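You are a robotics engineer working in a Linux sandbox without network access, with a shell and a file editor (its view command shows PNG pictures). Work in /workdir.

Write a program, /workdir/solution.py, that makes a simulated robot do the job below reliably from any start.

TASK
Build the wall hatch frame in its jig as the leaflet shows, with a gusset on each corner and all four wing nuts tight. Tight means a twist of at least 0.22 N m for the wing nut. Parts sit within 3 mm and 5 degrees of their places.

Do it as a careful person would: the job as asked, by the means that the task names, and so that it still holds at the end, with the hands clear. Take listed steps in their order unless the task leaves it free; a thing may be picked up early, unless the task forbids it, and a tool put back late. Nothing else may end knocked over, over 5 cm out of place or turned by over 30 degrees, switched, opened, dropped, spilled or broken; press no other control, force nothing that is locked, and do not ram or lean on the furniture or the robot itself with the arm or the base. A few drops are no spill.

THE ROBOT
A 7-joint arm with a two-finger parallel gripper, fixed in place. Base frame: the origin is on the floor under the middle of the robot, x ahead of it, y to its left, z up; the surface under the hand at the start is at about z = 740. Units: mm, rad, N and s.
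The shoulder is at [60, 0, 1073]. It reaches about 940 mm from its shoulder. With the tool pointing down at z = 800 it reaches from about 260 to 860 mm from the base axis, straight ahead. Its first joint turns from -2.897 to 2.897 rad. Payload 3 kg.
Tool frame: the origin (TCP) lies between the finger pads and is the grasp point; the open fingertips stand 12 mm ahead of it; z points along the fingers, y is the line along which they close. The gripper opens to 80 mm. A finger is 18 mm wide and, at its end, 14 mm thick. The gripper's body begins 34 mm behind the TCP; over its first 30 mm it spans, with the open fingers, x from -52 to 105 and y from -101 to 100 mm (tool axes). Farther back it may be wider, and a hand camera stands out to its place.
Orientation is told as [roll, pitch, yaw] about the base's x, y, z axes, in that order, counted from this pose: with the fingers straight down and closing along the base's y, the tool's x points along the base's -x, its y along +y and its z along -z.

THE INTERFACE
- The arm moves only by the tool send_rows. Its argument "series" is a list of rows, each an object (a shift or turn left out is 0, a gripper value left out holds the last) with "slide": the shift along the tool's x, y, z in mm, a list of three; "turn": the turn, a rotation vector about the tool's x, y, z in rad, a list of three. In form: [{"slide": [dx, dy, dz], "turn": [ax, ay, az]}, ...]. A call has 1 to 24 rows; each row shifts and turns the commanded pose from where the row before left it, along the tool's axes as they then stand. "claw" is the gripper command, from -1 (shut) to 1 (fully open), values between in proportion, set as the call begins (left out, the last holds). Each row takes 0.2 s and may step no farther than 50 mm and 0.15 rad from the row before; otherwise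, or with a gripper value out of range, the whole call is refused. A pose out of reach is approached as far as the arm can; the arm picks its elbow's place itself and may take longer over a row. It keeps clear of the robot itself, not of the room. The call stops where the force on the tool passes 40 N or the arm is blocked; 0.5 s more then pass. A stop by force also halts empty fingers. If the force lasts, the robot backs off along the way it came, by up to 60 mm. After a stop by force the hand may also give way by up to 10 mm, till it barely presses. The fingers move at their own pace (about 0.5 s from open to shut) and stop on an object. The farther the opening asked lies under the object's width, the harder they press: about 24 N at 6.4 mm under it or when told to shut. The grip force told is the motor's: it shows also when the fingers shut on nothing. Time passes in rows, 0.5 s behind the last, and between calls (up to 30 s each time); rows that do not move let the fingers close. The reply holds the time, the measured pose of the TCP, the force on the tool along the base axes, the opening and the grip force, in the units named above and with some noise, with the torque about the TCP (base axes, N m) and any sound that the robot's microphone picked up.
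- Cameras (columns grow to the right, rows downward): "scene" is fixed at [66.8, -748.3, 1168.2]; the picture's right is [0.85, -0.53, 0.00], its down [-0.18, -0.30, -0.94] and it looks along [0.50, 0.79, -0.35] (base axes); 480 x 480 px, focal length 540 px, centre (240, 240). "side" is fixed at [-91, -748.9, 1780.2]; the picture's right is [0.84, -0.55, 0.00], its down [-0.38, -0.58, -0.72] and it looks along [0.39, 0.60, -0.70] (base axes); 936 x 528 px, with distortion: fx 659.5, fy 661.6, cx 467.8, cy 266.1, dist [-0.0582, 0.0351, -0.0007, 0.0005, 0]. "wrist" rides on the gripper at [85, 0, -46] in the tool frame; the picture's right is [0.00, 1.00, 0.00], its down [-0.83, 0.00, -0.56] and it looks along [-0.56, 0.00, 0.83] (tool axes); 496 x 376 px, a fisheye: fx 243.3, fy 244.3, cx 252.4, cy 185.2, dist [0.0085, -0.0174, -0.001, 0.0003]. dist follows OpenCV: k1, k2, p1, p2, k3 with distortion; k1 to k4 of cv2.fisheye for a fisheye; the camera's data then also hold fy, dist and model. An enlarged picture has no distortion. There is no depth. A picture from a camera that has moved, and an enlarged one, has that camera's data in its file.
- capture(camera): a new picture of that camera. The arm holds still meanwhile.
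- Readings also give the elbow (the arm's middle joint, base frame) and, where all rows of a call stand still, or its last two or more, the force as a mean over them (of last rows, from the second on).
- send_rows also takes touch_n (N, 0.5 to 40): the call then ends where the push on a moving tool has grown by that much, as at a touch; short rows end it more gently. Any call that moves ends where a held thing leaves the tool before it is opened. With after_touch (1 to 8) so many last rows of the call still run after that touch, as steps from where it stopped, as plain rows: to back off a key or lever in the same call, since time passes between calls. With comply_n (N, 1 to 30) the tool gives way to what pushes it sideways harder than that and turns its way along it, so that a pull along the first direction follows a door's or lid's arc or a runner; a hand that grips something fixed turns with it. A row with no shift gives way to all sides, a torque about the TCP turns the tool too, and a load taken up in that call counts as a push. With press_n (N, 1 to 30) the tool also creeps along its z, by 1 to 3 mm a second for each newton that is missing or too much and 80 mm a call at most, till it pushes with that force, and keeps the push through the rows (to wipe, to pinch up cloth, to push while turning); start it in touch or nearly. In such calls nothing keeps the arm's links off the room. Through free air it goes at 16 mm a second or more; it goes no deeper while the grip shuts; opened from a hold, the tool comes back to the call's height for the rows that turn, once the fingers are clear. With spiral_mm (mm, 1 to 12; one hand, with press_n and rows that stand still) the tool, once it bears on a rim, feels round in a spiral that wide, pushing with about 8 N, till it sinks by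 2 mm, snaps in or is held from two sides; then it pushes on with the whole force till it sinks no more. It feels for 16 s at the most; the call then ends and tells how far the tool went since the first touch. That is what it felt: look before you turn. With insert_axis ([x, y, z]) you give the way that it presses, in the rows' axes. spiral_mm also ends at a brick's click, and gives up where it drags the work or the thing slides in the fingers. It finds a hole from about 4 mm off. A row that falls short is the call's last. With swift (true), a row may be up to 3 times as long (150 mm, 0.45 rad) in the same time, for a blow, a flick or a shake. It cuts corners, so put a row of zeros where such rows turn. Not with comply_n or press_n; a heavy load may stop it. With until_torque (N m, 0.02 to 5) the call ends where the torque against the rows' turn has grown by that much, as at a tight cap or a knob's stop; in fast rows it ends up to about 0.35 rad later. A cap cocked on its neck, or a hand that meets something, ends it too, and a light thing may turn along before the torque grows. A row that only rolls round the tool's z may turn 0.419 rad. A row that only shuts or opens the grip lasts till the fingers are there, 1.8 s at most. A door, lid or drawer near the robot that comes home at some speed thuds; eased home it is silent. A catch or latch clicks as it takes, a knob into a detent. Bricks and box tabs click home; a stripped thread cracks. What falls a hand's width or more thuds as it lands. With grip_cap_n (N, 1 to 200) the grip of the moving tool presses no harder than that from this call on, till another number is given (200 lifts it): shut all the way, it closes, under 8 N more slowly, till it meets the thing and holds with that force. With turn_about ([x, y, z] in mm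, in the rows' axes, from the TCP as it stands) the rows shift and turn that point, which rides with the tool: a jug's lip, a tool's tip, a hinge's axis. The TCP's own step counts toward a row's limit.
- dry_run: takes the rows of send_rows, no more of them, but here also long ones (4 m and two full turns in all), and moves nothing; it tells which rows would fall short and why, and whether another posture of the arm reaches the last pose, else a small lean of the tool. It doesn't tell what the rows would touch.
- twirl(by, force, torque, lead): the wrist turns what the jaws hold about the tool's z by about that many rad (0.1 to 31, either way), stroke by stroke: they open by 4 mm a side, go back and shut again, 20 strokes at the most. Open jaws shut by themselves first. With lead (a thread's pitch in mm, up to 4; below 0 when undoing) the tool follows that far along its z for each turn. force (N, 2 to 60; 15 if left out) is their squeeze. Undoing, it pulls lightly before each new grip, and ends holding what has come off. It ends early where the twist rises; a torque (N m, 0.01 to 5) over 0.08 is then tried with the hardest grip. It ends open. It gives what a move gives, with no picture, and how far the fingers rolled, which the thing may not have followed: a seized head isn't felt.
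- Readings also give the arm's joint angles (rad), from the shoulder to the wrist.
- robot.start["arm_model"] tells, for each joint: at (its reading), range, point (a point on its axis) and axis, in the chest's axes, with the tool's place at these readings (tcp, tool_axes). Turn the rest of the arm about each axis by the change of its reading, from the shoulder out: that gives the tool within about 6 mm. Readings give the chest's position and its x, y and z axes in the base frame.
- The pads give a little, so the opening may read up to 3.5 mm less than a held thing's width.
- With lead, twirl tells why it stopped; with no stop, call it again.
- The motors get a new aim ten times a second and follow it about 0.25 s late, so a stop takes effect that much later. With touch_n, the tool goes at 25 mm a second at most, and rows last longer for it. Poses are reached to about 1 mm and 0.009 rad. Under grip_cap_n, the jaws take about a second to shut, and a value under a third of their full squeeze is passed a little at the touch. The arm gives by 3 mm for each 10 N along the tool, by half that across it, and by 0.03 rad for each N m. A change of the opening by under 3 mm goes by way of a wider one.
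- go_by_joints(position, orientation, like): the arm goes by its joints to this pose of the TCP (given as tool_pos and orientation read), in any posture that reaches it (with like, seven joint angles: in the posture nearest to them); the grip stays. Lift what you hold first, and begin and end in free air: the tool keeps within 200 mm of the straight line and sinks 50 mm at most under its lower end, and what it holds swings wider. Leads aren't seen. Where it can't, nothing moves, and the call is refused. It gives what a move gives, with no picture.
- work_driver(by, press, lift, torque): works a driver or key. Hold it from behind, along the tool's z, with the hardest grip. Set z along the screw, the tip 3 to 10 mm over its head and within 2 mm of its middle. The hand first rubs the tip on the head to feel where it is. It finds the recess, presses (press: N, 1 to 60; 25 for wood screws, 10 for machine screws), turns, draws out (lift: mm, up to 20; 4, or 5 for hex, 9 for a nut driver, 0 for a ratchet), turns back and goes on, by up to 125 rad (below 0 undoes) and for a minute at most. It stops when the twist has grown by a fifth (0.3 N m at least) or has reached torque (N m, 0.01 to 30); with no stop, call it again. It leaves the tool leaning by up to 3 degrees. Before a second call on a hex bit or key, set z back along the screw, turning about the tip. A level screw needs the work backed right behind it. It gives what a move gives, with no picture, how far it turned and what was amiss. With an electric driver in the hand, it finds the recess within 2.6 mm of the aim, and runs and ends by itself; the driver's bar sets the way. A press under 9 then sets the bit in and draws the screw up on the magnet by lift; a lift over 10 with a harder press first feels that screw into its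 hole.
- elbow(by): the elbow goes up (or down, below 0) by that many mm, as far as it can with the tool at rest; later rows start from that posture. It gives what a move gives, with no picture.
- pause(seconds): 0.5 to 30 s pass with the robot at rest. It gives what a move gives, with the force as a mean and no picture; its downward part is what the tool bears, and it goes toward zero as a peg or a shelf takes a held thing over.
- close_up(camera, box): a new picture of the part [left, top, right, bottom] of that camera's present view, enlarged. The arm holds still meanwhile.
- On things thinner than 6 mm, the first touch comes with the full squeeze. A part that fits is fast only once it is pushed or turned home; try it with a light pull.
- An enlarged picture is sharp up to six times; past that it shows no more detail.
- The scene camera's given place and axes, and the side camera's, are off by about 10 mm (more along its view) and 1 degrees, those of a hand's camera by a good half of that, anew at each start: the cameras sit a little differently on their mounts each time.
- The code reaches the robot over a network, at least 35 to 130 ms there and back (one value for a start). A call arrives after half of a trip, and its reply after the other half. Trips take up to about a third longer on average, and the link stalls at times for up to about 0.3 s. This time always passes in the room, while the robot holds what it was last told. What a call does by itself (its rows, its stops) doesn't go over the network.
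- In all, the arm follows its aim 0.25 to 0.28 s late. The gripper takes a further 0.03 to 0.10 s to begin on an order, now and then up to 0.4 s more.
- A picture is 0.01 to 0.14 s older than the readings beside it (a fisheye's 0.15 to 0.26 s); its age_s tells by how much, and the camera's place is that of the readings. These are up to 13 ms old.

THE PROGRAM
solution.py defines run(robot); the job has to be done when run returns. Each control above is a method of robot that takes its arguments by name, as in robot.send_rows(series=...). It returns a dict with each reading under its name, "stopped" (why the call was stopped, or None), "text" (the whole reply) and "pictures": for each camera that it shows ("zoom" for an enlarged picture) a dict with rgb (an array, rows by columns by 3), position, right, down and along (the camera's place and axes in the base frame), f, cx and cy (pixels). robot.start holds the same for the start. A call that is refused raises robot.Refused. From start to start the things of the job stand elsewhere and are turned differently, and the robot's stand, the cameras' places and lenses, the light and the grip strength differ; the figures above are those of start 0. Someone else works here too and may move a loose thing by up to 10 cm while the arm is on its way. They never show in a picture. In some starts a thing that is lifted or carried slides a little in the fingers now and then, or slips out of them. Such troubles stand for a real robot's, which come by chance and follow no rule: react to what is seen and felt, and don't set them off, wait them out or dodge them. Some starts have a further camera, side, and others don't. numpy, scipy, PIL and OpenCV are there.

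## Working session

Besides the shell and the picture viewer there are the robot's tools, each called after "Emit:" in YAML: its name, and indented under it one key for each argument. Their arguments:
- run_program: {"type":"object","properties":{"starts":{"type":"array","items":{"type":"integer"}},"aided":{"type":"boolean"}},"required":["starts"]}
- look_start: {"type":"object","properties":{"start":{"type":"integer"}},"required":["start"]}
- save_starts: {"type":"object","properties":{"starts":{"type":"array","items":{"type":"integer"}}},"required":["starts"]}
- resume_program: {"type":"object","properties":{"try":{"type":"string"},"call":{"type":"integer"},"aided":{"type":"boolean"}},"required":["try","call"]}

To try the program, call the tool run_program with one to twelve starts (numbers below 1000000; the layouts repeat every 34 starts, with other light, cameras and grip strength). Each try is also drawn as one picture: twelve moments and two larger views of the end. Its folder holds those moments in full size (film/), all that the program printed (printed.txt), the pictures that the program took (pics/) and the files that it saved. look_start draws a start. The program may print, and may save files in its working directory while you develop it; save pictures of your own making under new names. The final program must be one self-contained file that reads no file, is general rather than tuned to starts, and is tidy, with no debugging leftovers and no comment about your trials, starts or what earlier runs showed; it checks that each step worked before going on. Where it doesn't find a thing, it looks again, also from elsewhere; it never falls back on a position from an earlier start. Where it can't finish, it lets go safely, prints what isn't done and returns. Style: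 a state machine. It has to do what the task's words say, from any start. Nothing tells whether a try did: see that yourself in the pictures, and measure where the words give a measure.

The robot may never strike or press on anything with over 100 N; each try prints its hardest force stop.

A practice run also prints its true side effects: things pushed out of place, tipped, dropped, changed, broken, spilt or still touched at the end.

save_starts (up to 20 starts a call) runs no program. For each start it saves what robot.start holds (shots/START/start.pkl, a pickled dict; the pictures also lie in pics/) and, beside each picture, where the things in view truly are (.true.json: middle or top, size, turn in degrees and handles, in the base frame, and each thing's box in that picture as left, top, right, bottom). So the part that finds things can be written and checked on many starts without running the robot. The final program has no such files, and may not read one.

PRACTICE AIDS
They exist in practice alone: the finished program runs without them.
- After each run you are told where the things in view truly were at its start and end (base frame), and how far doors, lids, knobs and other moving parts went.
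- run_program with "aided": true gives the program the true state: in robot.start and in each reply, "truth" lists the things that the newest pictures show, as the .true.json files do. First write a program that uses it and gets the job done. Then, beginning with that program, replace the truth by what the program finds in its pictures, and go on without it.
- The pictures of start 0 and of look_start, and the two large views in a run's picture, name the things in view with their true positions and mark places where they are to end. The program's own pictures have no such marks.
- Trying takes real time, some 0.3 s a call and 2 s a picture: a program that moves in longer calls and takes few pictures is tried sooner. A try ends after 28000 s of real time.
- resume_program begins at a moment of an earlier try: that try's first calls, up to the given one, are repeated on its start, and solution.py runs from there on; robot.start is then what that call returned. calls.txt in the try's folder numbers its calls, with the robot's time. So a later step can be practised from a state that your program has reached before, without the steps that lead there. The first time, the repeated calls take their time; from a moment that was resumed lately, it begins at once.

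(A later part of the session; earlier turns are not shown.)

```bash
cd /workdir/dev; cat src/30_vision.py src/32_parts.py
```

```text
# ---------------------------------------------------------------- pictures

class View:
    """An undistorted picture of the hand camera, which sits at `mount` on the tool."""

    def __init__(self, picture, tool, width, mount):
        self.focal, self.centre = picture['f'], np.array([picture['cx'], picture['cy']]) - 0.5
        self.image = cv2.GaussianBlur(picture['rgb'].astype(np.float32) + 12, (0, 0), 0.7)
        self.tool, self.width = tool, width
        self.set_mount(mount)

    def set_mount(self, mount):
        self.pose = self.tool @ mount
        self.eye = self.pose[:3, 3]
        self.free = np.ones(self.image.shape[:2], np.uint8)
        for box in moved(self.tool, np.vstack([finger_boxes(self.width), PALM])):
            cv2.fillConvexPoly(self.free, cv2.convexHull(self.pixels(corners(box[None])).astype(np.int32)), 0)
        self.free = cv2.erode(self.free, np.ones((7, 7), np.uint8), borderValue=0)

    def depth(self, points):
        return (points - self.eye) @ self.pose[:3, 2]

    def pixels(self, points):
        local = (points - self.eye) @ self.pose[:3, :3]
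        return (local[..., :2] / np.maximum(local[..., 2:], 1) * self.focal + self.centre).astype(np.float32)

    def rays(self, pixels):
        return unit(np.c_[(pixels - self.centre) / self.focal, np.ones(len(pixels))] @ self.pose[:3, :3].T)

    def on_level(self, pixels, z):
        rays = self.rays(pixels)
        return self.eye + rays * (z - self.eye[2]) / np.minimum(rays[:, 2:], -0.01)

    def sample(self, pixels):
        return cv2.remap(self.image, pixels.astype(np.float32), None, cv2.INTER_LINEAR, borderMode=cv2.BORDER_REPLICATE)

    def shows(self, points):
        at = np.clip(np.round(self.pixels(points)), 0, np.array(self.free.shape[::-1]) - 1).astype(int)
        return self.free[at[..., 1], at[..., 0]] > 0

    def match(self, shape, T, reach, others, rims_only=False):
        """Looks up to `reach` to both sides of each visible edge point of the shape for an edge in the picture.
        Gives the points, the normals of the sight planes, the points' distances from the edges, and weights."""
        P, along, rim = shape.outline(carry(inv(T), self.eye))
        P, along = carry(T, P), along @ T[:3, :3].T
        normal = np.cross(along, unit(P - self.eye))
        keep = self.shows(P) & (norm(normal, axis=1) > 0.3) & (rim | (not rims_only))
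        keep[keep] = ~hidden(others, self.eye, P[keep])
        P, along, normal = P[keep], along[keep], unit(normal[keep])
        if not len(P):
            return P, normal, np.zeros(0), np.zeros(0)
        pixel = np.median(self.depth(P)) / self.focal
        reach = max(reach, 1.5 * pixel)
        offsets = np.arange(-np.ceil(2 * reach / pixel) - 2, np.ceil(2 * reach / pixel) + 2.5) * pixel / 2
        across = P[:, None] + normal[:, None] * offsets[:, None]
        profile = sum(self.sample(self.pixels(across + k * pixel * along[:, None])) for k in (-1, 0, 1))
        slope = norm(profile[:, 2:] - profile[:, :-2], axis=2) / profile.mean((1, 2))[:, None]
        left, middle, right, offsets = slope[:, :-2], slope[:, 1:-1], slope[:, 2:], offsets[2:-2]
        merit = np.where((middle >= left) & (middle > right), middle * np.exp(-(offsets / reach) ** 2), 0)
        best = np.arange(len(P)), merit.argmax(1)
        a, b, c = left[best], middle[best], right[best]
        at = offsets[best[1]] + np.clip(0.5 * (a - c) / np.minimum(a - 2 * b + c, -1e-6), -1, 1) * pixel / 2
        return P, normal, -at, np.minimum(b / 0.15, 1) * (merit[best] > 0.025)


def twist_rows(points, normals, frame):
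    """How the points move along their normals per shift and turn of the frame."""
    return np.c_[normals @ frame[:3, :3], np.cross(points - frame[:3, 3], normals) @ frame[:3, :3]]


ON_LEVEL = np.array([20, 20, 0.01, 1e-5, 1e-5, 0.5])      # how free a fit is in each shift and turn
ANY_WAY = np.array([20, 20, 20, 0.5, 0.5, 0.5])


def fit(shape, T, views, others=boxes(), freedom=ON_LEVEL, axes=np.eye(4), reaches=(4, 3, 2, 1.2, 0.8)):
    """Moves the pose T till the shape's edges lie on those of the views.  Gives the pose and the share that do."""
    total = np.zeros(6)
    middle = shape.edges[:, :3].mean(0)
    views = [view for view in views if view.shows(carry(T, shape.edges[:, :3])).any()]
    for reach in reaches:
        found = [view.match(shape, T, reach, others) for view in views]
        if sum(len(f[0]) for f in found) < 15:
            return T, 0.
        P, normal, distance, weight = (np.concatenate(column) for column in zip(*found))
        frame = shifted(axes, carry(T, middle) - axes[:3, 3])
        J = twist_rows(P, normal, frame)
        x = robust_step(J, distance, weight, max(0.2, reach / 4), freedom, total)
        total += x
        T = frame @ pose(x[:3], x[3:]) @ inv(frame) @ T
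    pixel = np.concatenate([view.depth(f[0]) / view.focal for view, f in zip(views, found)])
    return T, np.mean(np.sqrt(weight) * np.exp(-((distance + J @ x) / np.hypot(0.6, 0.6 * pixel)) ** 2))


# ---------------------------------------------------------------- the jig, and the hand camera's true place

JIG = jig_shape()
TABLE_Z = 740.


def told_mount(picture, tool):
    u, _, vt = np.linalg.svd(np.stack([picture[k] for k in ('right', 'down', 'along')], 1))
    camera = pose(picture['position'])
    camera[:3, :3] = u @ vt
    return inv(tool) @ camera


def yellowness(colours):
    return np.log(colours) @ np.float32([0.5, 0.5, -1])


def spot_jig(picture, cell=5., n=44):
    """The jig's rough pose in any camera's picture, from its blue plate and yellow cleats, and how well they match."""
    axis = np.arange(-1000, 1000, cell)
    points = np.stack(np.meshgrid(axis, axis, [TABLE_Z + PLATE + 5]), -1)[:, :, 0]
    local = (points - picture['position']) @ np.stack([picture[k] for k in ('right', 'down', 'along')], 1)
    off_axis = np.arctan2(norm(local[..., :2], axis=2), local[..., 2])
    spread = off_axis if picture.get('model') == 'fisheye' else np.tan(np.minimum(off_axis, 1.5))
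    pixels = unit(local[..., :2]) * spread[..., None] * picture['f'] + (picture['cx'], picture['cy'])
    shown = ((pixels > 1) & (pixels < np.array(picture['rgb'].shape[1::-1]) - 2)).all(2) & (off_axis < 1.05)
    plan = cv2.remap(yellowness(picture['rgb'] + np.float32(12)), pixels.astype(np.float32), None, cv2.INTER_LINEAR)
    plan[~shown] = np.median(plan[shown]) if shown.any() else 0
    plan += np.random.default_rng(0).normal(0, 0.02, plan.shape)
    patch = np.stack(np.meshgrid(*[np.arange(-n, n + 1) * cell] * 2, [0]), -1)[:, :, 0]
    best = flat(600, 0, TABLE_Z + PLATE), 0.
    for yaw in np.radians(np.arange(0, 180, 3)):
        local = carry(flat(0, 0, 0, -yaw), patch)[..., :2]
        template = -0.45 * (abs(local) < (160, 120)).all(-1)
        template[(abs(local[:, :, None] - CLEATS[:, :2]) < CLEATS[:, 2:] + 1).all(-1).any(-1)] = 0.6
        template = cv2.GaussianBlur(template.astype(np.float32), (0, 0), 1)
        _, score, _, (i, j) = cv2.minMaxLoc(cv2.matchTemplate(plan, template, cv2.TM_CCOEFF_NORMED))
        x, y = axis[i + n], axis[j + n]
        if score > best[1] and 300 < np.hypot(x, y) < 900:
            best = flat(x, y, TABLE_Z + PLATE, yaw - PI * (y * np.cos(yaw) < x * np.sin(yaw))), score
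    return best


def jig_guesses(pictures):
    """Rough poses of the jig, first those on which most cameras agree."""
    found = [spot_jig(picture) for picture in pictures]
    support = [score + sum(s for U, s in found if norm((U - T)[:3, 3]) < 90) for T, score in found]
    return [found[i][0] for i in np.argsort(support)[::-1] if support[i] > 0.9]


def find_cleats(view):
    """Yellow spots of the view that form the pattern of the jig's cleats: the jig's pose, the cleats' places
    in it and the spots' pixels.  None if there are too few."""
    yellow = yellowness(view.image)
    yellow -= cv2.morphologyEx(yellow, cv2.MORPH_OPEN, np.ones((45, 45), np.uint8))
    _, _, stats, pixels = cv2.connectedComponentsWithStats(((yellow > 0.7) * view.free).astype(np.uint8))
    spots = view.on_level(pixels, TABLE_Z + PLATE + 7)
    area = stats[:, 4] * (view.depth(spots) / view.focal) ** 2
    keep = (area > 150) & (area < 1000) & (stats[:, 4] > 8)
    pixels, spots, cleats = pixels[keep], spots[keep, :2] @ [1, 1j], CLEATS[:, :2] @ [1, 1j]
    best, most = None, 6.
    for (a, b), (c, d) in itertools.product(itertools.combinations(spots, 2), itertools.permutations(cleats, 2)):
        turn = (b - a) / (d - c)
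        if abs(d - c) > 140 and abs(abs(turn) - 1) < 0.1:
            middle = a - turn * c
            miss = abs((middle + turn * cleats)[:, None] - spots)
            count = np.exp(-(miss.min(1) / 8) ** 2).sum()
            if count > most and (1j * turn / middle).real > 0:
                seen = miss.min(1) < 8
                most, best = count, (flat(middle.real, middle.imag, TABLE_Z + PLATE, np.angle(turn)),
                                     np.c_[CLEATS[seen, :2], np.full(seen.sum(), 7.)], pixels[miss.argmin(1)[seen]])
    return best


def calibrate(views, jig, mount):
    """From views of the jig from several places and turns of the hand: the jig's pose, the camera's mount, and
    how well the two fit."""
    freedom = np.array([30, 30, 0.01, 1e-5, 1e-5, 0.3, 30, 30, 30, 0.1, 0.1, 0.1])
    cleats = [find_cleats(view) for view in views]
    for reach in (None, None, None, 3, 2, 1.5, 1, 0.8):
        rows = []
        for view, seen in zip(views, cleats):
            if reach:
                P, normal, distance, weight = view.match(JIG, jig, reach, boxes(), rims_only=True)
            elif seen:
                P = np.tile(carry(jig, seen[1]), (2, 1))
                normal = np.vstack([unit(np.cross(view.rays(seen[2]), view.pose[:3, k])) for k in (0, 1)])
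                distance, weight = ((P - view.eye) * normal).sum(1), np.ones(len(P))
            else:
                continue
            rows.append(np.c_[twist_rows(P, normal, jig), -twist_rows(P, normal, view.pose), distance, weight])
        rows = np.vstack(rows)
        x = robust_step(rows[:, :12], rows[:, 12], rows[:, 13], max(0.2, reach / 4) if reach else 4, freedom)
        jig, mount = jig @ pose(x[:3], x[3:6]), mount @ pose(x[6:9], x[9:])
        for view in views:
            view.set_mount(mount)
    return jig, mount, np.mean(abs(rows[:, 12]) < 0.5)


# ---------------------------------------------------------------- the parts, and how to find them

class Kind:
    """A kind of part.  Its tint is log red/green and log green/blue, less those of the plate."""

    def __init__(self, name, count, shape, tint, spread, period, bulk):
        self.name, self.count, self.shape, self.period, self.bulk = name, count, shape, period, bulk
        self.tint, self.spread = np.float32(tint), np.float32(spread)
        self.inside = corners(shape.solid * np.array([1, 1, 1, 1, 0.5])[:, None])
        self.radius = norm(shape.edges[:, :2], axis=1).max()


BAR = (-100, 100, -HALF, HALF, 0, TALL)
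RAIL = Kind('rail', 2, rail_shape(), (0.11, 0.31), (0.07, 0.12), PI,
            boxes((-140, 140, -HALF, HALF, 0, TALL), *[(s * x - 4, s * x + 4, -4, 4, 0, z) for s in SIGNS
                                                      for x, z in ((END_X, BOLT_TOP), (DOWEL_X, 46))]))
END_STUD = Kind('end stud', 2, stud_shape([(-GROOVE_Y, 1), (GROOVE_Y, 1)], (-RAIL_Y, RAIL_Y)),
                (0.35, 0.54), (0.13, 0.15), 2 * PI, boxes(BAR))
INNER_STUD = Kind('inner stud', 2, stud_shape([(-GROOVE_Y, 1), (GROOVE_Y, 1), (0, -1)]),
                  (0.10, 0.29), (0.07, 0.12), 2 * PI, boxes(BAR))
BLOCK = Kind('block', 5, Shape().block((-38.5, 38.5, -HALF, HALF, 0, 26)), (0.62, 0.31), (0.17, 0.15), PI,
             boxes((-38.5, 38.5, -HALF, HALF, 0, 26)))
GUSSET = Kind('gusset', 4, gusset_shape(), (0.24, 0.26), (0.08, 0.12), 2 * PI, gusset_shape().solid)
NUT = Kind('wing nut', 4, nut_shape(), (0.04, 0.08), (0.06, 0.09), PI,
           boxes((-16.5, 16.5, -1.5, 1.5, 4, 18), (-6.8, 6.8, -6.8, 6.8, 0, 9)))
KINDS = RAIL, END_STUD, INNER_STUD, BLOCK, GUSSET, NUT            # in the leaflet's order
LEAFLET_LEAN = pose(turn=(-0.463, 0, 0))
LEAFLET = Kind('leaflet', 1, Shape(12).prism(carry(LEAFLET_LEAN, [(-210, 0, 0), (210, 0, 0), (210, 0, 297), (-210, 0, 297)]),
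                                             (0, 1, 0), 0).fill((-210, 210, 0, 8, -1, 1)),
               (0.02, 0.04), (0.06, 0.1), 2 * PI, moved(LEAFLET_LEAN, boxes((-213, 213, -1, 30, 0, 300))))


def tint_of(colours):
    return np.log(colours) @ np.float32([[1, 0], [-1, 1], [0, -1]])


def likeness(kind, tints):
    return np.exp(-np.square((tints - kind.tint) / kind.spread).sum(-1))


def tint_share(kind, T, views, others, white):
    """How much of the part, if it is at T, shows its colour."""
    P, shares = carry(T, kind.inside), [np.zeros(1)]
    for view in views:
        shown = view.shows(P) & ~hidden(others, view.eye, P)
        shares.append(likeness(kind, tint_of(view.sample(view.pixels(P[None]))[0]) - white)[shown])
    return np.concatenate(shares).mean()


def plan_maps(kind, views, points, white):
    """The views laid over each other on a level grid: its edges by doubled direction, and where the colour fits."""
    total, weights = np.zeros((*points.shape[:2], 3), np.float32), 0.05
    for view in views:
        colours = view.sample(view.pixels(points))
        weight = view.shows(points) * np.square(unit(view.eye - points)[..., 2:3].clip(0))[..., 0] ** 2
        dy, dx = np.gradient(np.log(colours), axis=(0, 1))
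        edges = np.stack([(dx * dx - dy * dy).sum(2), (2 * dx * dy).sum(2)], -1)
        edges /= (dx * dx + dy * dy).sum(2, keepdims=True) + 0.004
        total += weight[..., None] * np.dstack([edges, likeness(kind, tint_of(colours) - white)])
        weights = weights + weight
    return (total / weights[..., None]).astype(np.float32)


def plan_template(kind, T, level, cell):
    """What plan_maps should show, at that level, of a part at T."""
    n = int(kind.radius / cell) + 6
    P, along, _ = kind.shape.outline(carry(inv(T), UP * 1e4))
    P, along = carry(T, P), along @ T[:3, :3].T
    keep = (abs(P[:, 2] - level) < 2.1) & (abs(along[:, 2]) < 0.2)
    (i, j), doubled = np.round(P[keep, :2] / cell).astype(int).T + n, 2 * np.arctan2(along[keep, 0], -along[keep, 1])
    template = np.zeros((2 * n + 1, 2 * n + 1, 3), np.float32)
    np.add.at(template[..., :2], (j, i), np.c_[np.cos(doubled), np.sin(doubled)] / len(i))
    face = np.zeros(template.shape[:2], np.uint8)
    for box in moved(T, kind.shape.solid):
        points = corners(box[None])
        if points[:, 2].min() < level:
            cv2.fillConvexPoly(face, cv2.convexHull(np.round((points[:, :2] / cell + n) * 4).astype(np.int32)), 1, shift=2)
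    around = cv2.dilate(face, np.ones((9, 9), np.uint8)) - cv2.dilate(face, np.ones((3, 3), np.uint8))
    template[..., 2] = 0.5 * (face / face.sum() - around / around.sum())
    return template


def candidates(kind, rest, views, frame, span, white, most, yaws=None):
    """The likeliest poses of a part that rests as `rest` on the frame's level, within its span (x0, x1, y0, y1)."""
    upright = rest[2, 2] > 0.9
    by_hub = kind is NUT and upright                    # a nut is told by its round hub, and its turn found after
    level = 9 if by_hub else carry(rest, corners(kind.shape.solid))[:, 2].max()
    cell, margin = 1. if kind is NUT else 2., kind.radius + 12
    xs, ys = np.arange(span[0] - margin, span[1] + margin, cell), np.arange(span[2] - margin, span[3] + margin, cell)
    maps = plan_maps(kind, views, carry(frame, np.stack(np.meshgrid(xs, ys, [level]), -1)[:, :, 0]), white)
    if yaws is None:
        period = kind.period if upright else 2 * PI
        yaws = np.linspace(0, period, int(period * kind.radius / 3.5), endpoint=False)
    best, best_yaw = -9., 0.
    for yaw in yaws[:1] if by_hub else yaws:
        template = plan_template(kind, flat(0, 0, 0, yaw) @ rest, level, cell)
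        score = cv2.matchTemplate(maps, template, cv2.TM_CCORR)
        best, best_yaw = np.maximum(best, score), np.where(score > best, yaw, best_yaw)
    rows, columns = np.nonzero(best == cv2.dilate(best, np.ones((9, 9), np.uint8)))
    n = len(template) // 2
    for j, i in sorted(zip(rows, columns), key=lambda at: -best[at])[:most]:
        T = frame @ flat(xs[i + n], ys[j + n], 0, best_yaw[j, i]) @ rest
        if by_hub:
            T = max((T @ flat(0, 0, 0, yaw) for yaw in yaws), key=lambda T: fit(kind.shape, T, views, reaches=[1.5])[1])
        yield T


def rate(kind, T, views, others, white, **options):
    """The pose fitted to the views, and its merit: the share of edges that fit, less if the colour is wrong."""
    T, share = fit(kind.shape, T, views, others, **options)
    return T, share * min(1, tint_share(kind, T, views, others, white) / 0.25)


def plate_tint(views, jig):
    P = carry(jig, np.stack(np.meshgrid(*[np.arange(-60, 61, 20)] * 2, [0]), -1).reshape(-1, 3))
    return np.median(np.vstack([tint_of(view.sample(view.pixels(P[None]))[0])[view.shows(P)] for view in views]), 0)


def find_leaflet(views, bench, white):
    found = []
    for T in candidates(LEAFLET, np.eye(4), views, bench, (-300, 300, 125, 350), white, 3, np.arange(-0.5, 0.5, 0.015)):
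        found += [fit(LEAFLET.shape, T @ flat(dx, 0, 0), views, reaches=(8, 5, 3, 2)) for dx in (-12, 0, 12)]
    return max(found, key=lambda f: f[1])
```

```bash
cd /workdir/dev; cat src/40_arm.py src/50_plan.py
```

```text
# ---------------------------------------------------------------- the arm

SHOULDER = np.array([60., 0., 1073.])
UPPER_ARM, FOREARM, FOREARM_BEND, WRIST_OFFSET, WRIST_TO_TCP = 326.6, 392.8, 0.2116, 88., 207.
ROLL_MIDDLE, ROLL_HALF_RANGE = 0.785, 2.86             # of the tool's yaw, counted from the way the arm points


def bearing(point):
    return np.arctan2(point[1] - SHOULDER[1], point[0] - SHOULDER[0])


def wrist_yaw(T):
    """The tool's yaw, unwound so that the last joint stays within its range."""
    middle = bearing(T[:3, 3]) + ROLL_MIDDLE
    return middle + wrap(tool_angles(T)[0] - middle)


def strain(T):
    """How hard the tool pose is to reach with the elbow up: 0 if easy, 1 or more if not at all."""
    hub, z = T[:3, 3] - WRIST_TO_TCP * T[:3, 2] - SHOULDER, T[:3, 2]
    out = unit(hub * (1, 1, 0))
    offset = unit(out - z * (out @ z))
    for _ in range(4):
        wrist = hub - WRIST_OFFSET * offset
        stretch, ahead = norm(wrist), unit(wrist * (1, 1, 0))
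        cosine = (FOREARM ** 2 + stretch ** 2 - UPPER_ARM ** 2) / (2 * FOREARM * stretch)
        slope = np.arcsin(wrist[2] / stretch) - np.arccos(min(cosine, 1)) - FOREARM_BEND
        forearm = ahead * np.cos(slope) + UP * np.sin(slope)
        offset = unit(forearm - z * (forearm @ z))
    bend = np.arccos(forearm @ z) * np.sign(offset @ out - 0.3)
    roll = abs(wrap(np.arctan2(-offset @ T[:3, 1], -offset @ T[:3, 0]) - ROLL_MIDDLE))
    return max(0, (stretch - 690) / 23, (250 - stretch) / 35, (0.2 - bend) / 0.15, (roll - ROLL_HALF_RANGE + 0.5) / 0.3)


class Arm:
    def __init__(self, robot):
        self.robot = robot
        self.read(robot.start)
        self.mount = told_mount(robot.start['pictures']['wrist'], self.pose)

    def read(self, reply):
        self.pose = tool_pose(reply['tool_pos'], *reply['orientation'][::-1])
        self.force, self.torque = np.array(reply.get('mean force', reply['contact_force'])), np.array(reply['wrist_torque'])
        self.width, self.joints = reply['width'], reply['joint angles']
        return reply['stopped']

    def rows(self, rows, **options):
        """Sends the rows; gives why they were stopped, or None."""
        for first in range(0, len(rows), 24):
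            stopped = self.read(self.robot.send_rows(series=rows[first:first + 24], **options))
            if stopped:
                return stopped

    def move(self, *goals, step=45., rest=2, wait=0, **options):
        """Straight from goal to goal, easing in and out of each."""
        path = [self.pose] * (1 + wait)
        for goal in goals:
            path += between(path[-1], goal, step)
        path += [path[-1]] * rest
        return self.rows([row(inv(a) @ b) for a, b in zip(path, path[1:])], **options)

    def settle(self, goal, within, lever=30., tries=8):
        """Moves to the goal and corrects what is missed, till a point `lever` from the TCP is that near on the level."""
        self.move(goal, step=20)
        for attempt in range(tries):
            miss, turn = (goal - self.pose)[:3, 3], turn_of(goal @ inv(self.pose))
            if norm(miss[:2]) + lever * abs(turn[2]) < within * (1 + attempt / 8) and abs(miss[2]) < 1:
                break
            self.move(shifted(pose(self.pose[:3, 3], 0.7 * turn) @ shifted(self.pose, -self.pose[:3, 3]), 0.7 * miss))

    def lower(self, z, **options):
        """Straight down or up to that height."""
        return self.move(shifted(self.pose, UP * (z - self.pose[2, 3])), **options)

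    def grip(self, width):
        self.rows([row(np.eye(4))] * 3, claw=claw_for(width))

    def look(self, half=135, at=None):
        """An enlarged picture of the hand camera, round its middle or round a point."""
        picture = self.robot.start['pictures']['wrist']
        middle = np.array([picture['cx'], picture['cy']])
        if at is not None:
            way = unit(carry(inv(self.pose @ self.mount), at))
            middle += picture['f'] * np.arccos(way[2]) * unit(way[:2])
        middle = np.clip(middle, half, np.array(picture['rgb'].shape[1::-1]) - half - (0, max(0, min(20, 376 - 2 * half))))
        box = [int(round(v)) for v in (*(middle - half), *(middle + half))]
        return View(self.robot.close_up(camera='wrist', box=box)['pictures']['zoom'], self.pose, self.width, self.mount)


def claw_for(width):
    return float(np.clip(width / 40 - 1, -1, 1))


def row(T):
    return {'slide': T[:3, 3].tolist(), 'turn': turn_of(T).tolist()}


def between(A, B, step):
    """Tool poses that lead from A to B, with half steps at both ends."""
    a, b = (np.r_[T[:3, 3], wrist_yaw(T), tool_angles(T)[1:]] for T in (A, B))
    n = int(max(norm(b[:3] - a[:3]) / step, (abs(b[3] - a[3]) + norm(b[4:] - a[4:])) / 0.14)) + 1
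    shares = np.r_[np.arange(0.5, n), n] / n if n > 1 else [1]
    return [tool_pose(v[:3], *v[3:]) for v in (a + (b - a) * share for share in shares)]


def looking_at(point, distance, yaw, tilt, mount):
    """The tool pose whose camera looks at the point, tilted from straight down toward the yaw."""
    T = tool_pose((0, 0, 0), yaw, np.arccos(mount[2, 2]) - tilt)
    camera = T @ mount
    return shifted(T, point - distance * camera[:3, 2] - camera[:3, 3])


# ---------------------------------------------------------------- planning: grips, places, and room for the hand

BENCH_SPAN = (-420, 470, -240, 370)          # where parts may lie, in the jig's axes
FURNITURE = boxes((-423, 900, -244, 450, -60, -2), (-900, 900, 450, 500, 0, 800),              # bench, wall
                  (-515, -455, -170, -80, -100, 800), (-900, -440, -170, 450, 325, 365),       # the rack beside it
                  (428, 550, 13, 125, 0, 78), (450, 532, -19, 20, 72, 79),                       # printer, its label
                  (426, 474, -147, -68, 0, 34), (503, 554, -157, -68, 0, 40), (545, 900, 190, 450, 0, 270))
CARRY_HEIGHT = PLATE + BOLT_TOP + 9          # of a carried part's underside, over the bench


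class Slot:
    """A part's place in the jig and the poses in which it fits."""

    def __init__(self, kind, at, yaws):
        self.kind, self.poses = kind, [flat(*at, yaw) for yaw in yaws]
        self.part, self.done = None, False


class Joint:
    """How a kind of part goes in: the parts that it joins, where it does, and at what heights over its place
    it has to pass an edge of theirs."""

    def __init__(self, mates, ends, rims, aside=0.):
        self.mates, self.ends, self.rims, self.aside = mates, np.array(ends, float), rims, aside
        self.lever = max(8, norm(self.ends[1] - self.ends[0]) / 2)


JOINTS = {RAIL: Joint((), [(-87, 0, 0), (87, 0, 0)], [10]),
          END_STUD: Joint((RAIL,), [(-RAIL_Y, 0, 0), (RAIL_Y, 0, 0)], [TALL, 19], aside=-0.3),
          INNER_STUD: Joint((RAIL,), [(-RAIL_Y, 0, 0), (RAIL_Y, 0, 0)], [TALL, 19]),
          BLOCK: Joint((END_STUD, INNER_STUD), [(-38.5, 0, 0), (38.5, 0, 0)], [26]),
          GUSSET: Joint((RAIL,), [GUSSET_HOLE] * 2, [BOLT_TOP - TALL, 8]),
          NUT: Joint((RAIL,), [(0, 0, 0)] * 2, [BOLT_TOP - TALL - GUSSET_THICK])}


def frame_slots():
    ends = [(a, b) for b in (1, -1) for a in SIGNS]
    gussets = []
    for a, b in ends:
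        yaw = np.arctan2(b, a) + 3 * PI / 4
        gussets.append(Slot(GUSSET, (a * END_X, b * RAIL_Y, TALL) - carry(flat(0, 0, 0, yaw), GUSSET_HOLE), [yaw]))
    return ([Slot(RAIL, (0, s * RAIL_Y, 0), (0, PI)) for s in (1, -1)]
            + [Slot(END_STUD, (s * END_X, 0, 0), [s * PI / 2]) for s in SIGNS]
            + [Slot(INNER_STUD, (s * INNER_X, 0, 0), [-s * PI / 2]) for s in SIGNS]
            + [Slot(BLOCK, (x, y, 12), (0, PI)) for x, y in [(0, 0)] + [(a * 87, b * GROOVE_Y) for a, b in ends]]
            + gussets
            + [Slot(NUT, (a * END_X, b * RAIL_Y, TALL + GUSSET_THICK), np.arange(8) * PI / 4) for a, b in ends])


class Part:
    def __init__(self, kind, T):
        self.kind, self.pose = kind, T
        self.slot = self.meant = None


class Grip:
    """The tool's pose in the part's frame, the part's width between the pads, and how poor a hold that is."""

    def __init__(self, tool, width, cost):
        self.tool, self.width, self.cost = tool, width, cost


def grips_for(kind):
    """Each grip as where the pads meet the part, how low their tips may go, their turn, the width and its cost."""
    offsets = {RAIL: (0, 20, 70), END_STUD: (0, 12, 56), INNER_STUD: (17, 56), BLOCK: (0, 14, 26)}
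    if kind in offsets:
        tips = 6 if kind is BLOCK else 18
        spots = [((x, 0), tips + higher, 0, 19, abs(x) / 20 + higher / 4) for higher in (0, 6)
                 for x in {s * x for x in offsets[kind] for s in SIGNS}]
    elif kind is GUSSET:
        spots = [((-0.25, -12.5), 3, PI / 2, 49.5, 0), ((-12.5, -0.25), 3, 0, 49.5, 0), ((-5.9, -5.9), 3, -PI / 4, 54, 1)]
    else:
        spots = [((0, 0), 2.5, 0, 13.6, 0), ((0, 0), 9, PI / 2, 33, 2), *[((0, y), 9, PI / 2, 33, 3) for y in (-5, 5)]]
    grips = []
    for (at, tips, yaw, width, cost), flip, lean in itertools.product(spots, (0, PI), (0, .25, -.25, .5, -.5, .7, -.7)):
        z = tips + 12 * np.cos(lean) + 9 * abs(np.sin(lean))
        tool = tool_pose((*at, z), yaw + flip, lean)
        if kind in (GUSSET, NUT):
            tool = shifted(tool, -tool[:3, 2] * (1, 1, 0) * 6)
        grips.append(Grip(tool, width, cost + 6 * abs(lean)))
    return sorted(grips, key=lambda grip: grip.cost)


GRIPS = {kind: grips_for(kind) for kind in KINDS}


def pose_cost(tool, width, obstacles, margins=(8, 4)):
    """How awkward it is to bring the hand down to this pose round something so wide, and the opening to use."""
    hard = max(strain(tool), strain(shifted(tool, 30 * UP)))
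    if hard >= 1:
        return np.inf, None
    body = min(gap(moved(shifted(tool, z * UP), HAND_BODY), obstacles, 10) for z in (0, 25))
    if body < 2.5:
        return np.inf, None
    best = np.inf, None
    for margin in margins:
        fingers = moved(tool, finger_boxes(width + 2 * margin))
        room = min(margin, gap(fingers, obstacles, 10))
        if room > 1.9:
            best = min(best, (2 * hard + max(0, 7 - body) / 2 + max(0, 6 - room) / 2, width + 2 * margin))
    return best


class Plan:
    """How to take a part, and the pose to put it in: in a slot, or (with no slot) on the bench."""

    def __init__(self, part, grip, opening, goal, slot, cost):
        self.part, self.grip, self.opening, self.goal, self.slot, self.cost = part, grip, opening, goal, slot, cost


class World:
    """What is known to be on the bench."""

    def __init__(self, jig, leaflet):
        self.jig, self.bench = jig, jig @ flat(0, 0, -PLATE)
        self.fixed = np.vstack([moved(self.bench, FURNITURE), moved(jig, JIG.solid), moved(leaflet, LEAFLET.bulk)])
        self.parts, self.slots = [], frame_slots()

    def obstacles(self, without=None):
        return np.vstack([self.fixed] + [moved(p.pose, p.kind.bulk) for p in self.parts if p is not without])

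    def occluders(self, without=None):
        return np.vstack([moved(self.jig, JIG.solid)] + [moved(p.pose, p.kind.shape.solid) for p in self.parts if p is not without])

    def frame_before(self, kind):
        """The bench as it will be when the last part of this kind is fetched, but for loose parts."""
        return np.vstack([self.fixed] + [moved(self.jig @ slot.poses[0], slot.kind.bulk) for slot in self.slots
                                         if KINDS.index(slot.kind) <= KINDS.index(kind)])

    def loose(self, kind=None):
        return [p for p in self.parts if p.slot is None and kind in (None, p.kind)]

    def mate(self, kind, point):
        """The part of the frame that one of this kind joins at that point."""
        return min((p for p in self.parts if p.slot and p.kind in JOINTS[kind].mates), default=None,
                   key=lambda p: norm((abs(carry(inv(p.pose), point)[:2]) - (p.kind.radius, 0)).clip(0)))

    def seat(self, kind, T):
        """The pose T in the frame, moved as far as the parts that it joins lie off their own places."""
        ends = carry(T, JOINTS[kind].ends)
        first, last = (carry(mate.pose @ inv(mate.meant), end) - end if mate else np.zeros(3)
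                       for end, mate in ((end, self.mate(kind, end)) for end in ends))
        along, middle = ends[1] - ends[0], ends.mean(0)
        turn = np.cross(along, last - first)[2] / (along @ along + 1)
        return pose(middle + (first + last) / 2 * (1, 1, 0), turn * UP) @ shifted(T, -middle) @ flat(0, JOINTS[kind].aside, 0)

    def free_slots(self, kind):
        return [slot for slot in self.slots if slot.kind is kind and slot.part is None]

    def takes(self, part, obstacles, below=lambda: np.inf):
        """The grips by which the part can be taken, each with its cost and opening."""
        for grip in GRIPS[part.kind]:
            if grip.cost >= below():
                return
            cost, opening = pose_cost(part.pose @ grip.tool, grip.width, obstacles)
            if opening:
                yield grip, grip.cost + cost, opening

    def best_slot(self, kind, tool, width, obstacles):
        """Cost, pose and slot of the easiest place for a part in whose frame the tool is so."""
        return min(((pose_cost(self.jig @ T @ tool, width, obstacles, [4])[0] - 1 + 0.01 * i, self.jig @ T, slot)
                    for i, slot in enumerate(self.free_slots(kind)) for T in slot.poses), key=lambda option: option[0])

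    def plan_fitting(self, part, obstacles=None):
        """The best way straight into a slot, or None."""
        best, now = Plan(part, None, None, None, None, np.inf), self.obstacles(part)
        for grip, cost, opening in self.takes(part, now if obstacles is None else obstacles, lambda: best.cost):
            if cost < best.cost:
                more, goal, slot = self.best_slot(part.kind, grip.tool, grip.width, now)
                if cost + more < best.cost:
                    best = Plan(part, grip, opening, goal, slot, cost + more)
        return best if best.grip else None

    def clear(self, tools, load, obstacles):
        """Whether the open hand and its load can be at all these poses."""
        hand = np.vstack([HAND_BODY, boxes((-10, 10, -62, 62, -34, 12)), load])
        return all(strain(T) < 1 and gap(moved(T, hand), obstacles, 10) > 3 for T in tools)

    def hover(self, tool):
        """A pose over this one from which the camera sees what is to be gripped."""
        inward = unit((self.jig[:3, 3] - tool[:3, 3]) * (1, 1, 0))
        options = [shifted(tool, UP * (self.bench[2, 3] + CARRY_HEIGHT + 22 + up - tool[2, 3]) + inward * back)
                   for back in (0, 20, 40, 70) for up in (0, 25)]
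        return next((T for T in options if self.clear([T], boxes(), self.obstacles())), options[0])

    def route(self, start, goal, load, carried):
        """Poses that lead up from the start, across and down to the goal; None if there is no way."""
        obstacles, body = self.obstacles(carried), np.vstack([finger_boxes(0), load])
        middle = carry(self.bench, (0, -60, 0))

        def lifted(T, height, inward):
            lowest = corners(moved(T, body))[:, 2].min() - self.bench[2, 3]
            return shifted(T, UP * max(0, height - lowest) + unit((middle - T[:3, 3]) * (1, 1, 0)) * inward)

        for more, near, far in sorted(itertools.product((0, 20, 60), (0, 50, 110), (0, 50, 110)), key=sum):
            path = [lifted(T, CARRY_HEIGHT + more, inward) for T, inward in ((start, near), (goal, far))]
            if self.clear(path[:1] + between(*path, 40), load, obstacles):
                path = [lifted(start, 60 if near else 0, 0), *path, lifted(goal, 60 if far else 0, 0), goal]
                return [b for a, b in zip([start] + path, path) if not np.allclose(a, b, atol=0.01)]
```

```bash
cd /workdir/dev; cat src/60_job.py; cat build.py wrap.py lg.sh sm.py rv.py; ls
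```

```text
# ---------------------------------------------------------------- the job

FIRM = np.array([3, 0.1, 0.1, 0.001, 0.01, 0.001])         # how a part can lie between the pads otherwise than thought
SLID = np.array([10, 0.1, 5, 0.001, 0.3, 0.001])
SEATED = np.array([0.4, 0.4, 0.01, 1e-5, 1e-5, 0.003])
NUDGES = [(0, 0), (0, 0), (0, .7), (0, -.7), (.7, 0), (-.7, 0), (0, 0), (.9, .9), (-.9, -.9), (.9, -.9), (-.9, .9)]


class Stuck(Exception):
    """The job cannot go on."""


class Job:
    """The state machine: each state is a method that gives the next one."""

    def __init__(self, robot):
        self.arm = Arm(robot)
        self.jig = self.world = self.white = self.plan = self.held = None

    def step(self, state):
        return state()

    def run(self, state):
        try:
            while state:
                state = self.step(state)
        except Stuck as trouble:
            print('stuck', trouble)

    # ---- moves

    def view_of(self, point, distance, tilt, turn=0.):
        self.arm.move(looking_at(point, distance, bearing(point) + turn, tilt, self.arm.mount), claw=1)
        return self.arm.look()

    def look_at(self, T):
        return self.arm.look(170 if self.plan.part.kind.radius > 90 else 110, T[:3, 3])

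    def look_in_hand(self):
        return self.arm.look(135 if self.plan.part.kind.radius > 20 else 80, self.arm.pose[:3, 3])

    def travel(self, goal, **options):
        load = boxes() if self.held is None else moved(self.held, self.plan.part.kind.bulk)
        path = self.world.route(self.arm.pose, goal, load, self.plan.part if len(load) else None)
        if path is None:
            raise Stuck('no way')
        return self.arm.move(*path, **options)

    # ---- states

    def find_jig(self):
        for guess in jig_guesses(self.arm.robot.start['pictures'].values()):
            seen = find_cleats(self.view_of(guess[:3, 3], 400, 0.35))
            if seen:
                self.jig = seen[0]
                return self.survey
        raise Stuck('the jig is not in sight')

    def survey(self):
        views = [self.view_of(self.jig[:3, 3], 300, tilt, turn)
                 for turn, tilt in ((PI, 0.6), (PI / 2, 0.5), (-PI / 2, 0.7), (0, 0.45))]
        for x, y in (-90, -120), (-270, -120), (-270, 140), (-90, 140), (110, 140), (310, 140), (310, -120), (110, -120):
            point = carry(self.jig, (x, y, -PLATE))
            views.append(self.view_of(point, 400, np.clip((norm((point - SHOULDER)[:2]) - 360) / 570, 0, 0.7)))
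        self.jig, self.arm.mount, quality = calibrate(views, self.jig, self.arm.mount)
        self.white = plate_tint(views, self.jig)
        self.world = world = World(self.jig, find_leaflet(views, self.jig @ flat(0, 0, -PLATE), self.white)[0])
        for kind in BLOCK, GUSSET, END_STUD, RAIL, INNER_STUD, NUT:
            found = [rate(kind, T, views, world.occluders(), self.white)
                     for T in candidates(kind, np.eye(4), views, world.bench, BENCH_SPAN, self.white, kind.count + 5)]
            for T, merit in sorted(found, key=lambda f: -f[1]):
                if merit > 0.3 and len(world.loose(kind)) < kind.count and gap(moved(T, kind.shape.solid), world.occluders()) > -2:
                    world.parts.append(Part(kind, T))
        return self.choose

    def choose(self):
        world = self.world
        kind = next((slot.kind for slot in world.slots if slot.part is None), None)
        if kind is None:
            return None
        plans = [plan for plan in map(world.plan_fitting, world.loose(kind)) if plan]
        if not plans:
            print('skip', kind.name)
            world.free_slots(kind)[0].part = 1
            return self.choose
        self.plan = min(plans, key=lambda plan: plan.cost)
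        return self.approach

    def approach(self):
        plan, part = self.plan, self.plan.part
        self.travel(self.world.hover(part.pose @ plan.grip.tool), claw=claw_for(plan.opening))
        part.pose, merit = rate(part.kind, part.pose, [self.look_at(part.pose)], self.world.occluders(part), self.white)
        if merit < 0.3:
            raise Stuck('part is gone')
        return self.grasp

    def grasp(self):
        arm, plan, part = self.arm, self.plan, self.plan.part
        tool = part.pose @ plan.grip.tool
        arm.settle(shifted(tool, UP * (part.kind.bulk[:, 4, 2].max() * 2 + 5)), 1.5)
        if arm.move(tool, step=10, touch_n=4):
            raise Stuck('touched')
        arm.settle(tool, 1.2)
        arm.grip(0)
        if abs(arm.width - plan.grip.width + 1) > 3:
            raise Stuck('wrong width')
        miss = inv(arm.pose) @ tool
        self.held = pose(miss[:3, 3] * (1, 0, 1), turn_of(miss) * (0, 1, 0)) @ inv(plan.grip.tool)
        self.held, share = self.fit_held(self.look_in_hand(), FIRM)
        return self.bring

    def fit_held(self, view, freedom):
        tool, part = self.arm.pose, self.plan.part
        T, share = fit(part.kind.shape, tool @ self.held, [view], self.world.occluders(part), freedom,
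                       flat(0, 0, 0, tool_angles(tool)[0]))
        return inv(tool) @ T, share

    def bring(self):
        plan = self.plan
        self.rims, self.attempt = list(JOINTS[plan.part.kind].rims), 0
        self.travel(shifted(plan.goal @ inv(self.held), UP * (self.rims[0] + 6)))
        self.hanging = self.arm.torque
        return self.aim

    def aim(self):
        arm, world, part = self.arm, self.world, self.plan.part
        view = self.look_in_hand()
        held, share = self.fit_held(view, FIRM)
        if norm(carry(held, part.kind.inside) - carry(self.held, part.kind.inside), axis=1).max() > 0.7:
            held, share = self.fit_held(view, SLID)
        self.held, part.pose = held, arm.pose @ held
        for mate in {world.mate(part.kind, end) for end in carry(self.plan.goal, JOINTS[part.kind].ends)} - {None}:
            mate.pose = fit(mate.kind.shape, mate.pose, [view], world.occluders(mate), SEATED, reaches=(1.5, 1, 0.8))[0]
        return self.enter

    def enter(self):
        arm, plan, kind = self.arm, self.plan, self.plan.part.kind
        home = self.world.seat(kind, plan.goal) @ flat(*NUDGES[self.attempt], 0) @ inv(self.held)
        rim = home[2, 3] + self.rims[0]
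        arm.settle(shifted(home, UP * (self.rims[0] + 3)), 0.55, JOINTS[kind].lever)
        for _ in range(2):
            if not arm.lower(rim - 5, step=2, touch_n=2.2):
                break
        if arm.pose[2, 3] < rim - 2.5 and norm((arm.torque - self.hanging)[:2]) < 0.14:
            self.rims.pop(0)
            self.attempt = 0
            return self.enter if self.rims else self.press
        self.attempt += 1
        if self.attempt == len(NUDGES):
            raise Stuck('does not enter')
        arm.lower(rim + 3)
        return self.aim

    def press(self):
        arm, plan = self.arm, self.plan
        home = plan.goal @ inv(self.held)
        for _ in range(3):
            arm.lower(home[2, 3] - 1.5, step=3, touch_n=8, comply_n=1.5)
            if arm.pose[2, 3] < home[2, 3] + 1.5:
                break
        return self.release

    def release(self):
        arm, plan, part = self.arm, self.plan, self.plan.part
        arm.grip(plan.grip.width + 9)
        self.held = None
        part.pose, part.meant, part.slot, plan.slot.part = plan.goal, plan.goal, plan.slot, part
        arm.move(shifted(arm.pose, 60 * UP))
        view = self.look_at(part.pose)
        fit(part.kind.shape, part.pose, [view], self.world.occluders(part), freedom=ANY_WAY)
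        part.pose, share = fit(part.kind.shape, part.pose, [view], self.world.occluders(part))
        return self.choose


def run(robot):
    job = Job(robot)
    job.run(job.find_jig)
"""build.py [final] [-r RUN CK] [-x extra.py] [-s 'stop expression']"""
import sys,glob,pickle,base64
a=sys.argv[1:]
s=''.join(open(f).read() for f in sorted(glob.glob('/workdir/dev/src/*.py')))
if 'final' not in a:
    s+=open('/workdir/dev/wrap.py').read()
    if '-r' in a:
        i=a.index('-r'); n,name,blob=pickle.load(open(f'/workdir/runs/{a[i+1]}/dev.pkl','rb'))['ck'][int(a[i+2])]
        s+=f'RESUME = ({n}, {name!r}, {base64.b64encode(blob)!r})\n'; print('resume',a[i+1],'call',n,name)
    if '-s' in a: s+=f"def STOP(job, name): return {a[a.index('-s')+1]}\n"
    if '-x' in a: s+=open(a[a.index('-x')+1]).read()
compile(s,'solution.py','exec'); open('/workdir/solution.py','w').write(s)


# ======== development wrapper ========
import pickle, io, time, sys, base64, zlib, traceback
_LOG = []; _N = [0]; _CALLS = []; _K = {k.name: k for k in (*KINDS, LEAFLET)}; _PIC = [0]; _JOB = [None]
def log(*a):
    _LOG.append(' '.join(str(x) for x in a))
def _r(v, n=1):
    return '[' + ' '.join(f'{x:.{n}f}'.replace('0.', '.', int(abs(x) < .95)) for x in np.ravel(v)) + ']'
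def _rel(T):
    j = _JOB[0]
    if j is None or j.jig is None: return _r(T[:3, 3])
    return _r((inv(j.jig) @ T)[:3, 3])
def _ang(T):
    j = _JOB[0]; a = tool_angles(T if j is None or j.jig is None else inv(j.jig) @ T)
    return _r(a[::-1], 3)
class _Proxy:
    def __init__(s, robot):
        s._r = robot; s.start = robot.start; s.Refused = robot.Refused
    def __getattr__(s, name):
        def call(**kw):
            try:
                r = getattr(s._r, name)(**kw)
            except s.Refused as e:
                log('   REFUSED', name, e); raise
            _N[0] += 1
            k = {a: (round(b, 3) if isinstance(b, float) else b) for a, b in kw.items() if a not in ('series', 'camera', 'insert_axis')}
            if 'series' in kw: k['n'] = len(kw['series'])
            k = ' '.join(f'{a}={b}' for a, b in k.items())
            if 'tool_pos' in r:
                T = tool_pose(r['tool_pos'], *r['orientation'][::-1])
                extra = [l for l in r['text'].split('\n') if l.split(':')[0] not in r and l.strip() and l != r['stopped']]
                st = (r['stopped'] or '').replace('stopped in ', '').replace('the force on the tool changed by as much as was asked', 'TOUCH').split('; the commanded')[0]
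                more = {a: b for a, b in r.items() if a not in ('stopped', 'text', 'time', 'tool_pos', 'orientation', 'contact_force', 'wrist_torque', 'width', 'finger_force', 'joint angles', 'elbow', 'chest position', 'chest axes', 'pictures', 'truth', 'mean force') and 'joints allow' not in a and 'stopped in' not in a}
                log(f"  {_N[0]} {name.replace('send_rows', '')} {k} t{r['time']:.0f} {_rel(T)} o{_ang(T)} F{_r(r.get('mean force', r['contact_force']))} M{_r(r['wrist_torque'],2)} w{r['width']} q3 {r['joint angles'][2]:.2f}", st, *extra, more or '')
            elif name not in ('close_up',): log(f'  {_N[0]} {name} {k}', r['text'][:300])
            _CALLS.append((_N[0], name, kw, {a: b for a, b in r.items() if a != 'pictures'}))
            return r
        return call
class _P(pickle.Pickler):
    def persistent_id(s, o):
        if isinstance(o, Kind): return ('k', o.name)
        if isinstance(o, _Proxy): return ('r', 0)
        if isinstance(o, View): return ('n', 0)
        if isinstance(o, type) and globals().get(o.__name__) is o and o.__module__ == Job.__module__: return ('c', o.__name__)
def _dump(o):
    b = io.BytesIO(); _P(b).dump(o); return zlib.compress(b.getvalue())
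def _load(b, robot):
    class U(pickle.Unpickler):
        def persistent_load(s, p):
            return {'k': lambda: _K[p[1]], 'r': lambda: robot, 'n': lambda: None, 'c': lambda: globals()[p[1]]}[p[0]]()
    return U(io.BytesIO(zlib.decompress(b))).load()
_CK = []; _VIEWS = []; _FITS = []
_look = Arm.look
def _look2(s, *a, **k):
    v = _look(s, *a, **k); v.n = _N[0]
    _VIEWS.append(dict(n=v.n, tool=v.tool, width=v.width, mount=s.mount, f=v.focal, c=v.centre + .5)); return v
Arm.look = _look2
_fit = fit
def fit(shape, T, views, *a, **k):
    U, share = _fit(shape, T, views, *a, **k)
    caller = sys._getframe(1).f_code.co_name
    if caller == 'rate': caller = sys._getframe(2).f_code.co_name
    if caller not in ('candidates', '<lambda>', '<listcomp>', '<genexpr>', 'find_leaflet', 'survey', 'scan') and views:
        d = inv(T) @ U; name = next((k.name for k in KINDS if k.shape is shape), 'other')
        j = _JOB[0].jig; l = inv(j) @ U
        log(f'   fit {name} view {views[-1].n} share {share:.2f} moved {_r(d[:3,3],2)} {_r(turn_of(d),3)} at {_r(l[:3,3],2)} {yaw_of(l):.3f}')
        _FITS.append((views[-1].n, name, U))
    return U, share
class _Stop(BaseException): pass
_step = Job.step
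def _step2(s, state):
    name = state.__name__; p = getattr(s, 'plan', None)
    log(f'{len(_CK)}: {name} @{_N[0]}', (f'{p.part.kind.name} {_rel(p.part.pose)} -> {_rel(p.goal)} grip {_r(p.grip.tool[:3,3])} {_r(tool_angles(p.grip.tool),2)} open {p.opening:.0f} cost {p.cost:.1f}' if name == 'approach' else ''))
    _CK.append((_N[0], name, _dump(s.__dict__)))
    if STOP(s, name): raise _Stop
    t = time.process_time(); r = _step(s, state); t = time.process_time() - t
    if t > 3: log(f'   cpu {t:.0f}')
    return r
Job.step = _step2
def run(robot):
    robot = _Proxy(robot); t0 = time.time()
    try:
        if RESUME:
            n, name, blob = RESUME; _N[0] = n
            job = Job.__new__(Job); job.__dict__.update(_load(base64.b64decode(blob), robot)); _JOB[0] = job
            robot.start = dict(robot.start); robot.start['pictures'] = {'wrist': dict(f=243.3, cx=252.4, cy=185.2, rgb=np.zeros((376, 496, 3)))}
            state = getattr(job, name)
        else:
            job = _JOB[0] = Job(robot); state = job.find_jig
        if TEST: TEST(job)
        else: job.run(state)
    except _Stop: pass
    except Exception: print(traceback.format_exc()[-900:])
    finally:
        open('log.txt', 'w').write('\n'.join(_LOG) + '\n')
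        pickle.dump(dict(ck=_CK, calls=_CALLS, views=_VIEWS, fits=_FITS, last=_dump(_JOB[0].__dict__)), open('dev.pkl', 'wb'))
        print('calls', _N[0], 'real', round(time.time() - t0))
RESUME = TEST = None
def STOP(job, name): return False
#!/bin/bash
# compact log of the newest (or named) run
d=${1:-$(ls /workdir/runs | tail -1)}
sed -E 's/ q3 [-0-9.]+//; s/ t[0-9]+ / /; s/ n=[0-9]+//; s/  +/ /g; s/share //' /workdir/runs/$d/log.txt
"""sm.py RUNPREFIX: a line a part"""
import sys,re,glob
for d in sorted(glob.glob(f'/workdir/runs/{sys.argv[1]}*')):
    L=open(d+'/log.txt').read().split('\n'); print(d.split('/')[-1]); out=''; st=''; seen=0
    for l in L:
        m=re.match(r'(\d+): (\w+) @(\d+) ?(.*)',l)
        if m:
            st=m[2]; seen=0
            if st=='approach':
                if out: print(out)
                g=re.match(r'(.*?) \[(\S+) (\S+) .*?-> \[(\S+) (\S+) .*grip \[(\S+) \S+ \S+\] \[\S+ (\S+) .*cost (\S+)',m[4])
                out=f' {m[1]}@{m[3]} {g[1][:5]} ({float(g[2]):.0f},{float(g[3]):.0f})>({float(g[4]):.0f},{float(g[5]):.0f}) c{g[8]} '
            elif st not in ('choose','survey','find_jig'): out+=dict(grasp='g',bring='b',aim='a',enter='e',press='p',release='r').get(st,f' {st}{m[1]} ')
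            continue
        m=re.match(r'   fit (.*?) view (\d+) share (\S+) moved \[(.*?)\] \[(.*?)\]',l)
        if m and out:
            seen+=1; v=[float(x) for x in m[4].split()]; w=[float(x) for x in m[5].split()]; big=max(map(abs,v))
            if float(m[3])<.6 or big>(1.5 if st in('approach','release') else .8) or max(map(abs,w))>.03: out+=f'[{m[1][:3]} v{m[2]} {m[3]} {v[0]:.1f},{v[1]:.1f},{v[2]:.1f}'+(f' r{max(w,key=abs):.2f}' if max(map(abs,w))>.02 else '')+']'
    print(out)
"""rv.py RUN n n ... : the views of these calls with the fits drawn"""
import pickle,glob,time,json,sys,io,zlib
exec(''.join(open(f).read() for f in sorted(glob.glob('/workdir/dev/src/*.py'))))
from PIL import Image
np.set_printoptions(suppress=True,linewidth=200,precision=3)
KN={k.name:k for k in (*KINDS,LEAFLET)}
class Run:
    def __init__(s,name):
        s.dir=f'/workdir/runs/{name}'; s.d=pickle.load(open(s.dir+'/dev.pkl','rb'))
        pics=sorted(glob.glob(s.dir+'/pics/*_zoom.png'),key=lambda f:int(f.split('/')[-1].split('_')[0]))[-len(s.d['views']):]
        s.views={v['n']:(v,p) for v,p in zip(s.d['views'],pics)}
    def view(s,n,mount=None):
        v,p=s.views[n]; V=View(dict(rgb=np.array(Image.open(p).convert('RGB')),f=v['f'],cx=v['c'][0],cy=v['c'][1]),v['tool'],v['width'],v['mount'] if mount is None else mount); V.n=n; return V
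    def job(s,k=None):
        class U(pickle.Unpickler):
            def persistent_load(u,p): return {'k':lambda:KN[p[1]],'r':lambda:None,'n':lambda:None,'c':lambda:globals()[p[1]]}[p[0]]()
        j=Job.__new__(Job); j.__dict__.update(U(io.BytesIO(zlib.decompress(s.d['last'] if k is None else s.d['ck'][k][2]))).load()); return j
    def job_at(s,n): return s.job(max(i for i,c in enumerate(s.d['ck']) if c[0]<n))
def draw(v,items,scale=1,gain=1.3,dim=True):
    im=cv2.resize(np.clip((v.image-12)[...,::-1]*gain,0,255).astype(np.uint8),None,fx=scale,fy=scale,interpolation=cv2.INTER_CUBIC)
    if dim: m=cv2.resize(v.free,None,fx=scale,fy=scale)==0; im[m]=im[m]*0.75
    for (sh,T),col in zip(items,itertools.cycle([(0,255,0),(255,0,255),(255,255,0)])):
        P=carry(T,sh.outline(carry(inv(T),v.eye))[0])
        for u in (v.pixels(P)+.5)*scale-.5:
            if abs(u).max()<5000: cv2.circle(im,tuple(np.round(u*8).astype(int)),8,col,-1,cv2.LINE_AA,3)
    cv2.putText(im,str(getattr(v,'n','')),(4,14),0,.5,(0,255,255),1)
    return im
def sheet(ims,cols=3,out='/workdir/dev/m.png'):
    ims=ims+[np.zeros_like(ims[0])]*(-len(ims)%min(cols,len(ims))); cols=min(cols,len(ims))
    cv2.imwrite(out,np.vstack([np.hstack(ims[i:i+cols]) for i in range(0,len(ims),cols)]))
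if __name__=='__main__':
    R=Run(sys.argv[1]); ns=[int(a) for a in sys.argv[2:]]
    sheet([draw(R.view(n),[(KN[k].shape,T) for m,k,T in R.d['fits'] if m==n and k in KN][-3:]) for n in ns],3 if len(ns)!=4 else 2)
a1.py
a2.py
a3.py
a4.py
a5.py
a5.txt
a6.py
a7.py
a8.py
a9.py
b1.py
b2.py
b3.py
build.py
cal0.npy
g0.py
g1.py
g2.py
g3.py
g4.py
g5.py
j1.py
j2.py
jig0.pkl
jigs.pkl
l0.png
l13.png
l9.png
layouts.pkl
lg.sh
lib0.py
m.png
m2.png
mo.py
mont.py
rv.py
sm.py
src
t1.py
t2.py
t3.py
t4.py
t5.py
vis0.py
vt.py
wrap.py
x1.py
```

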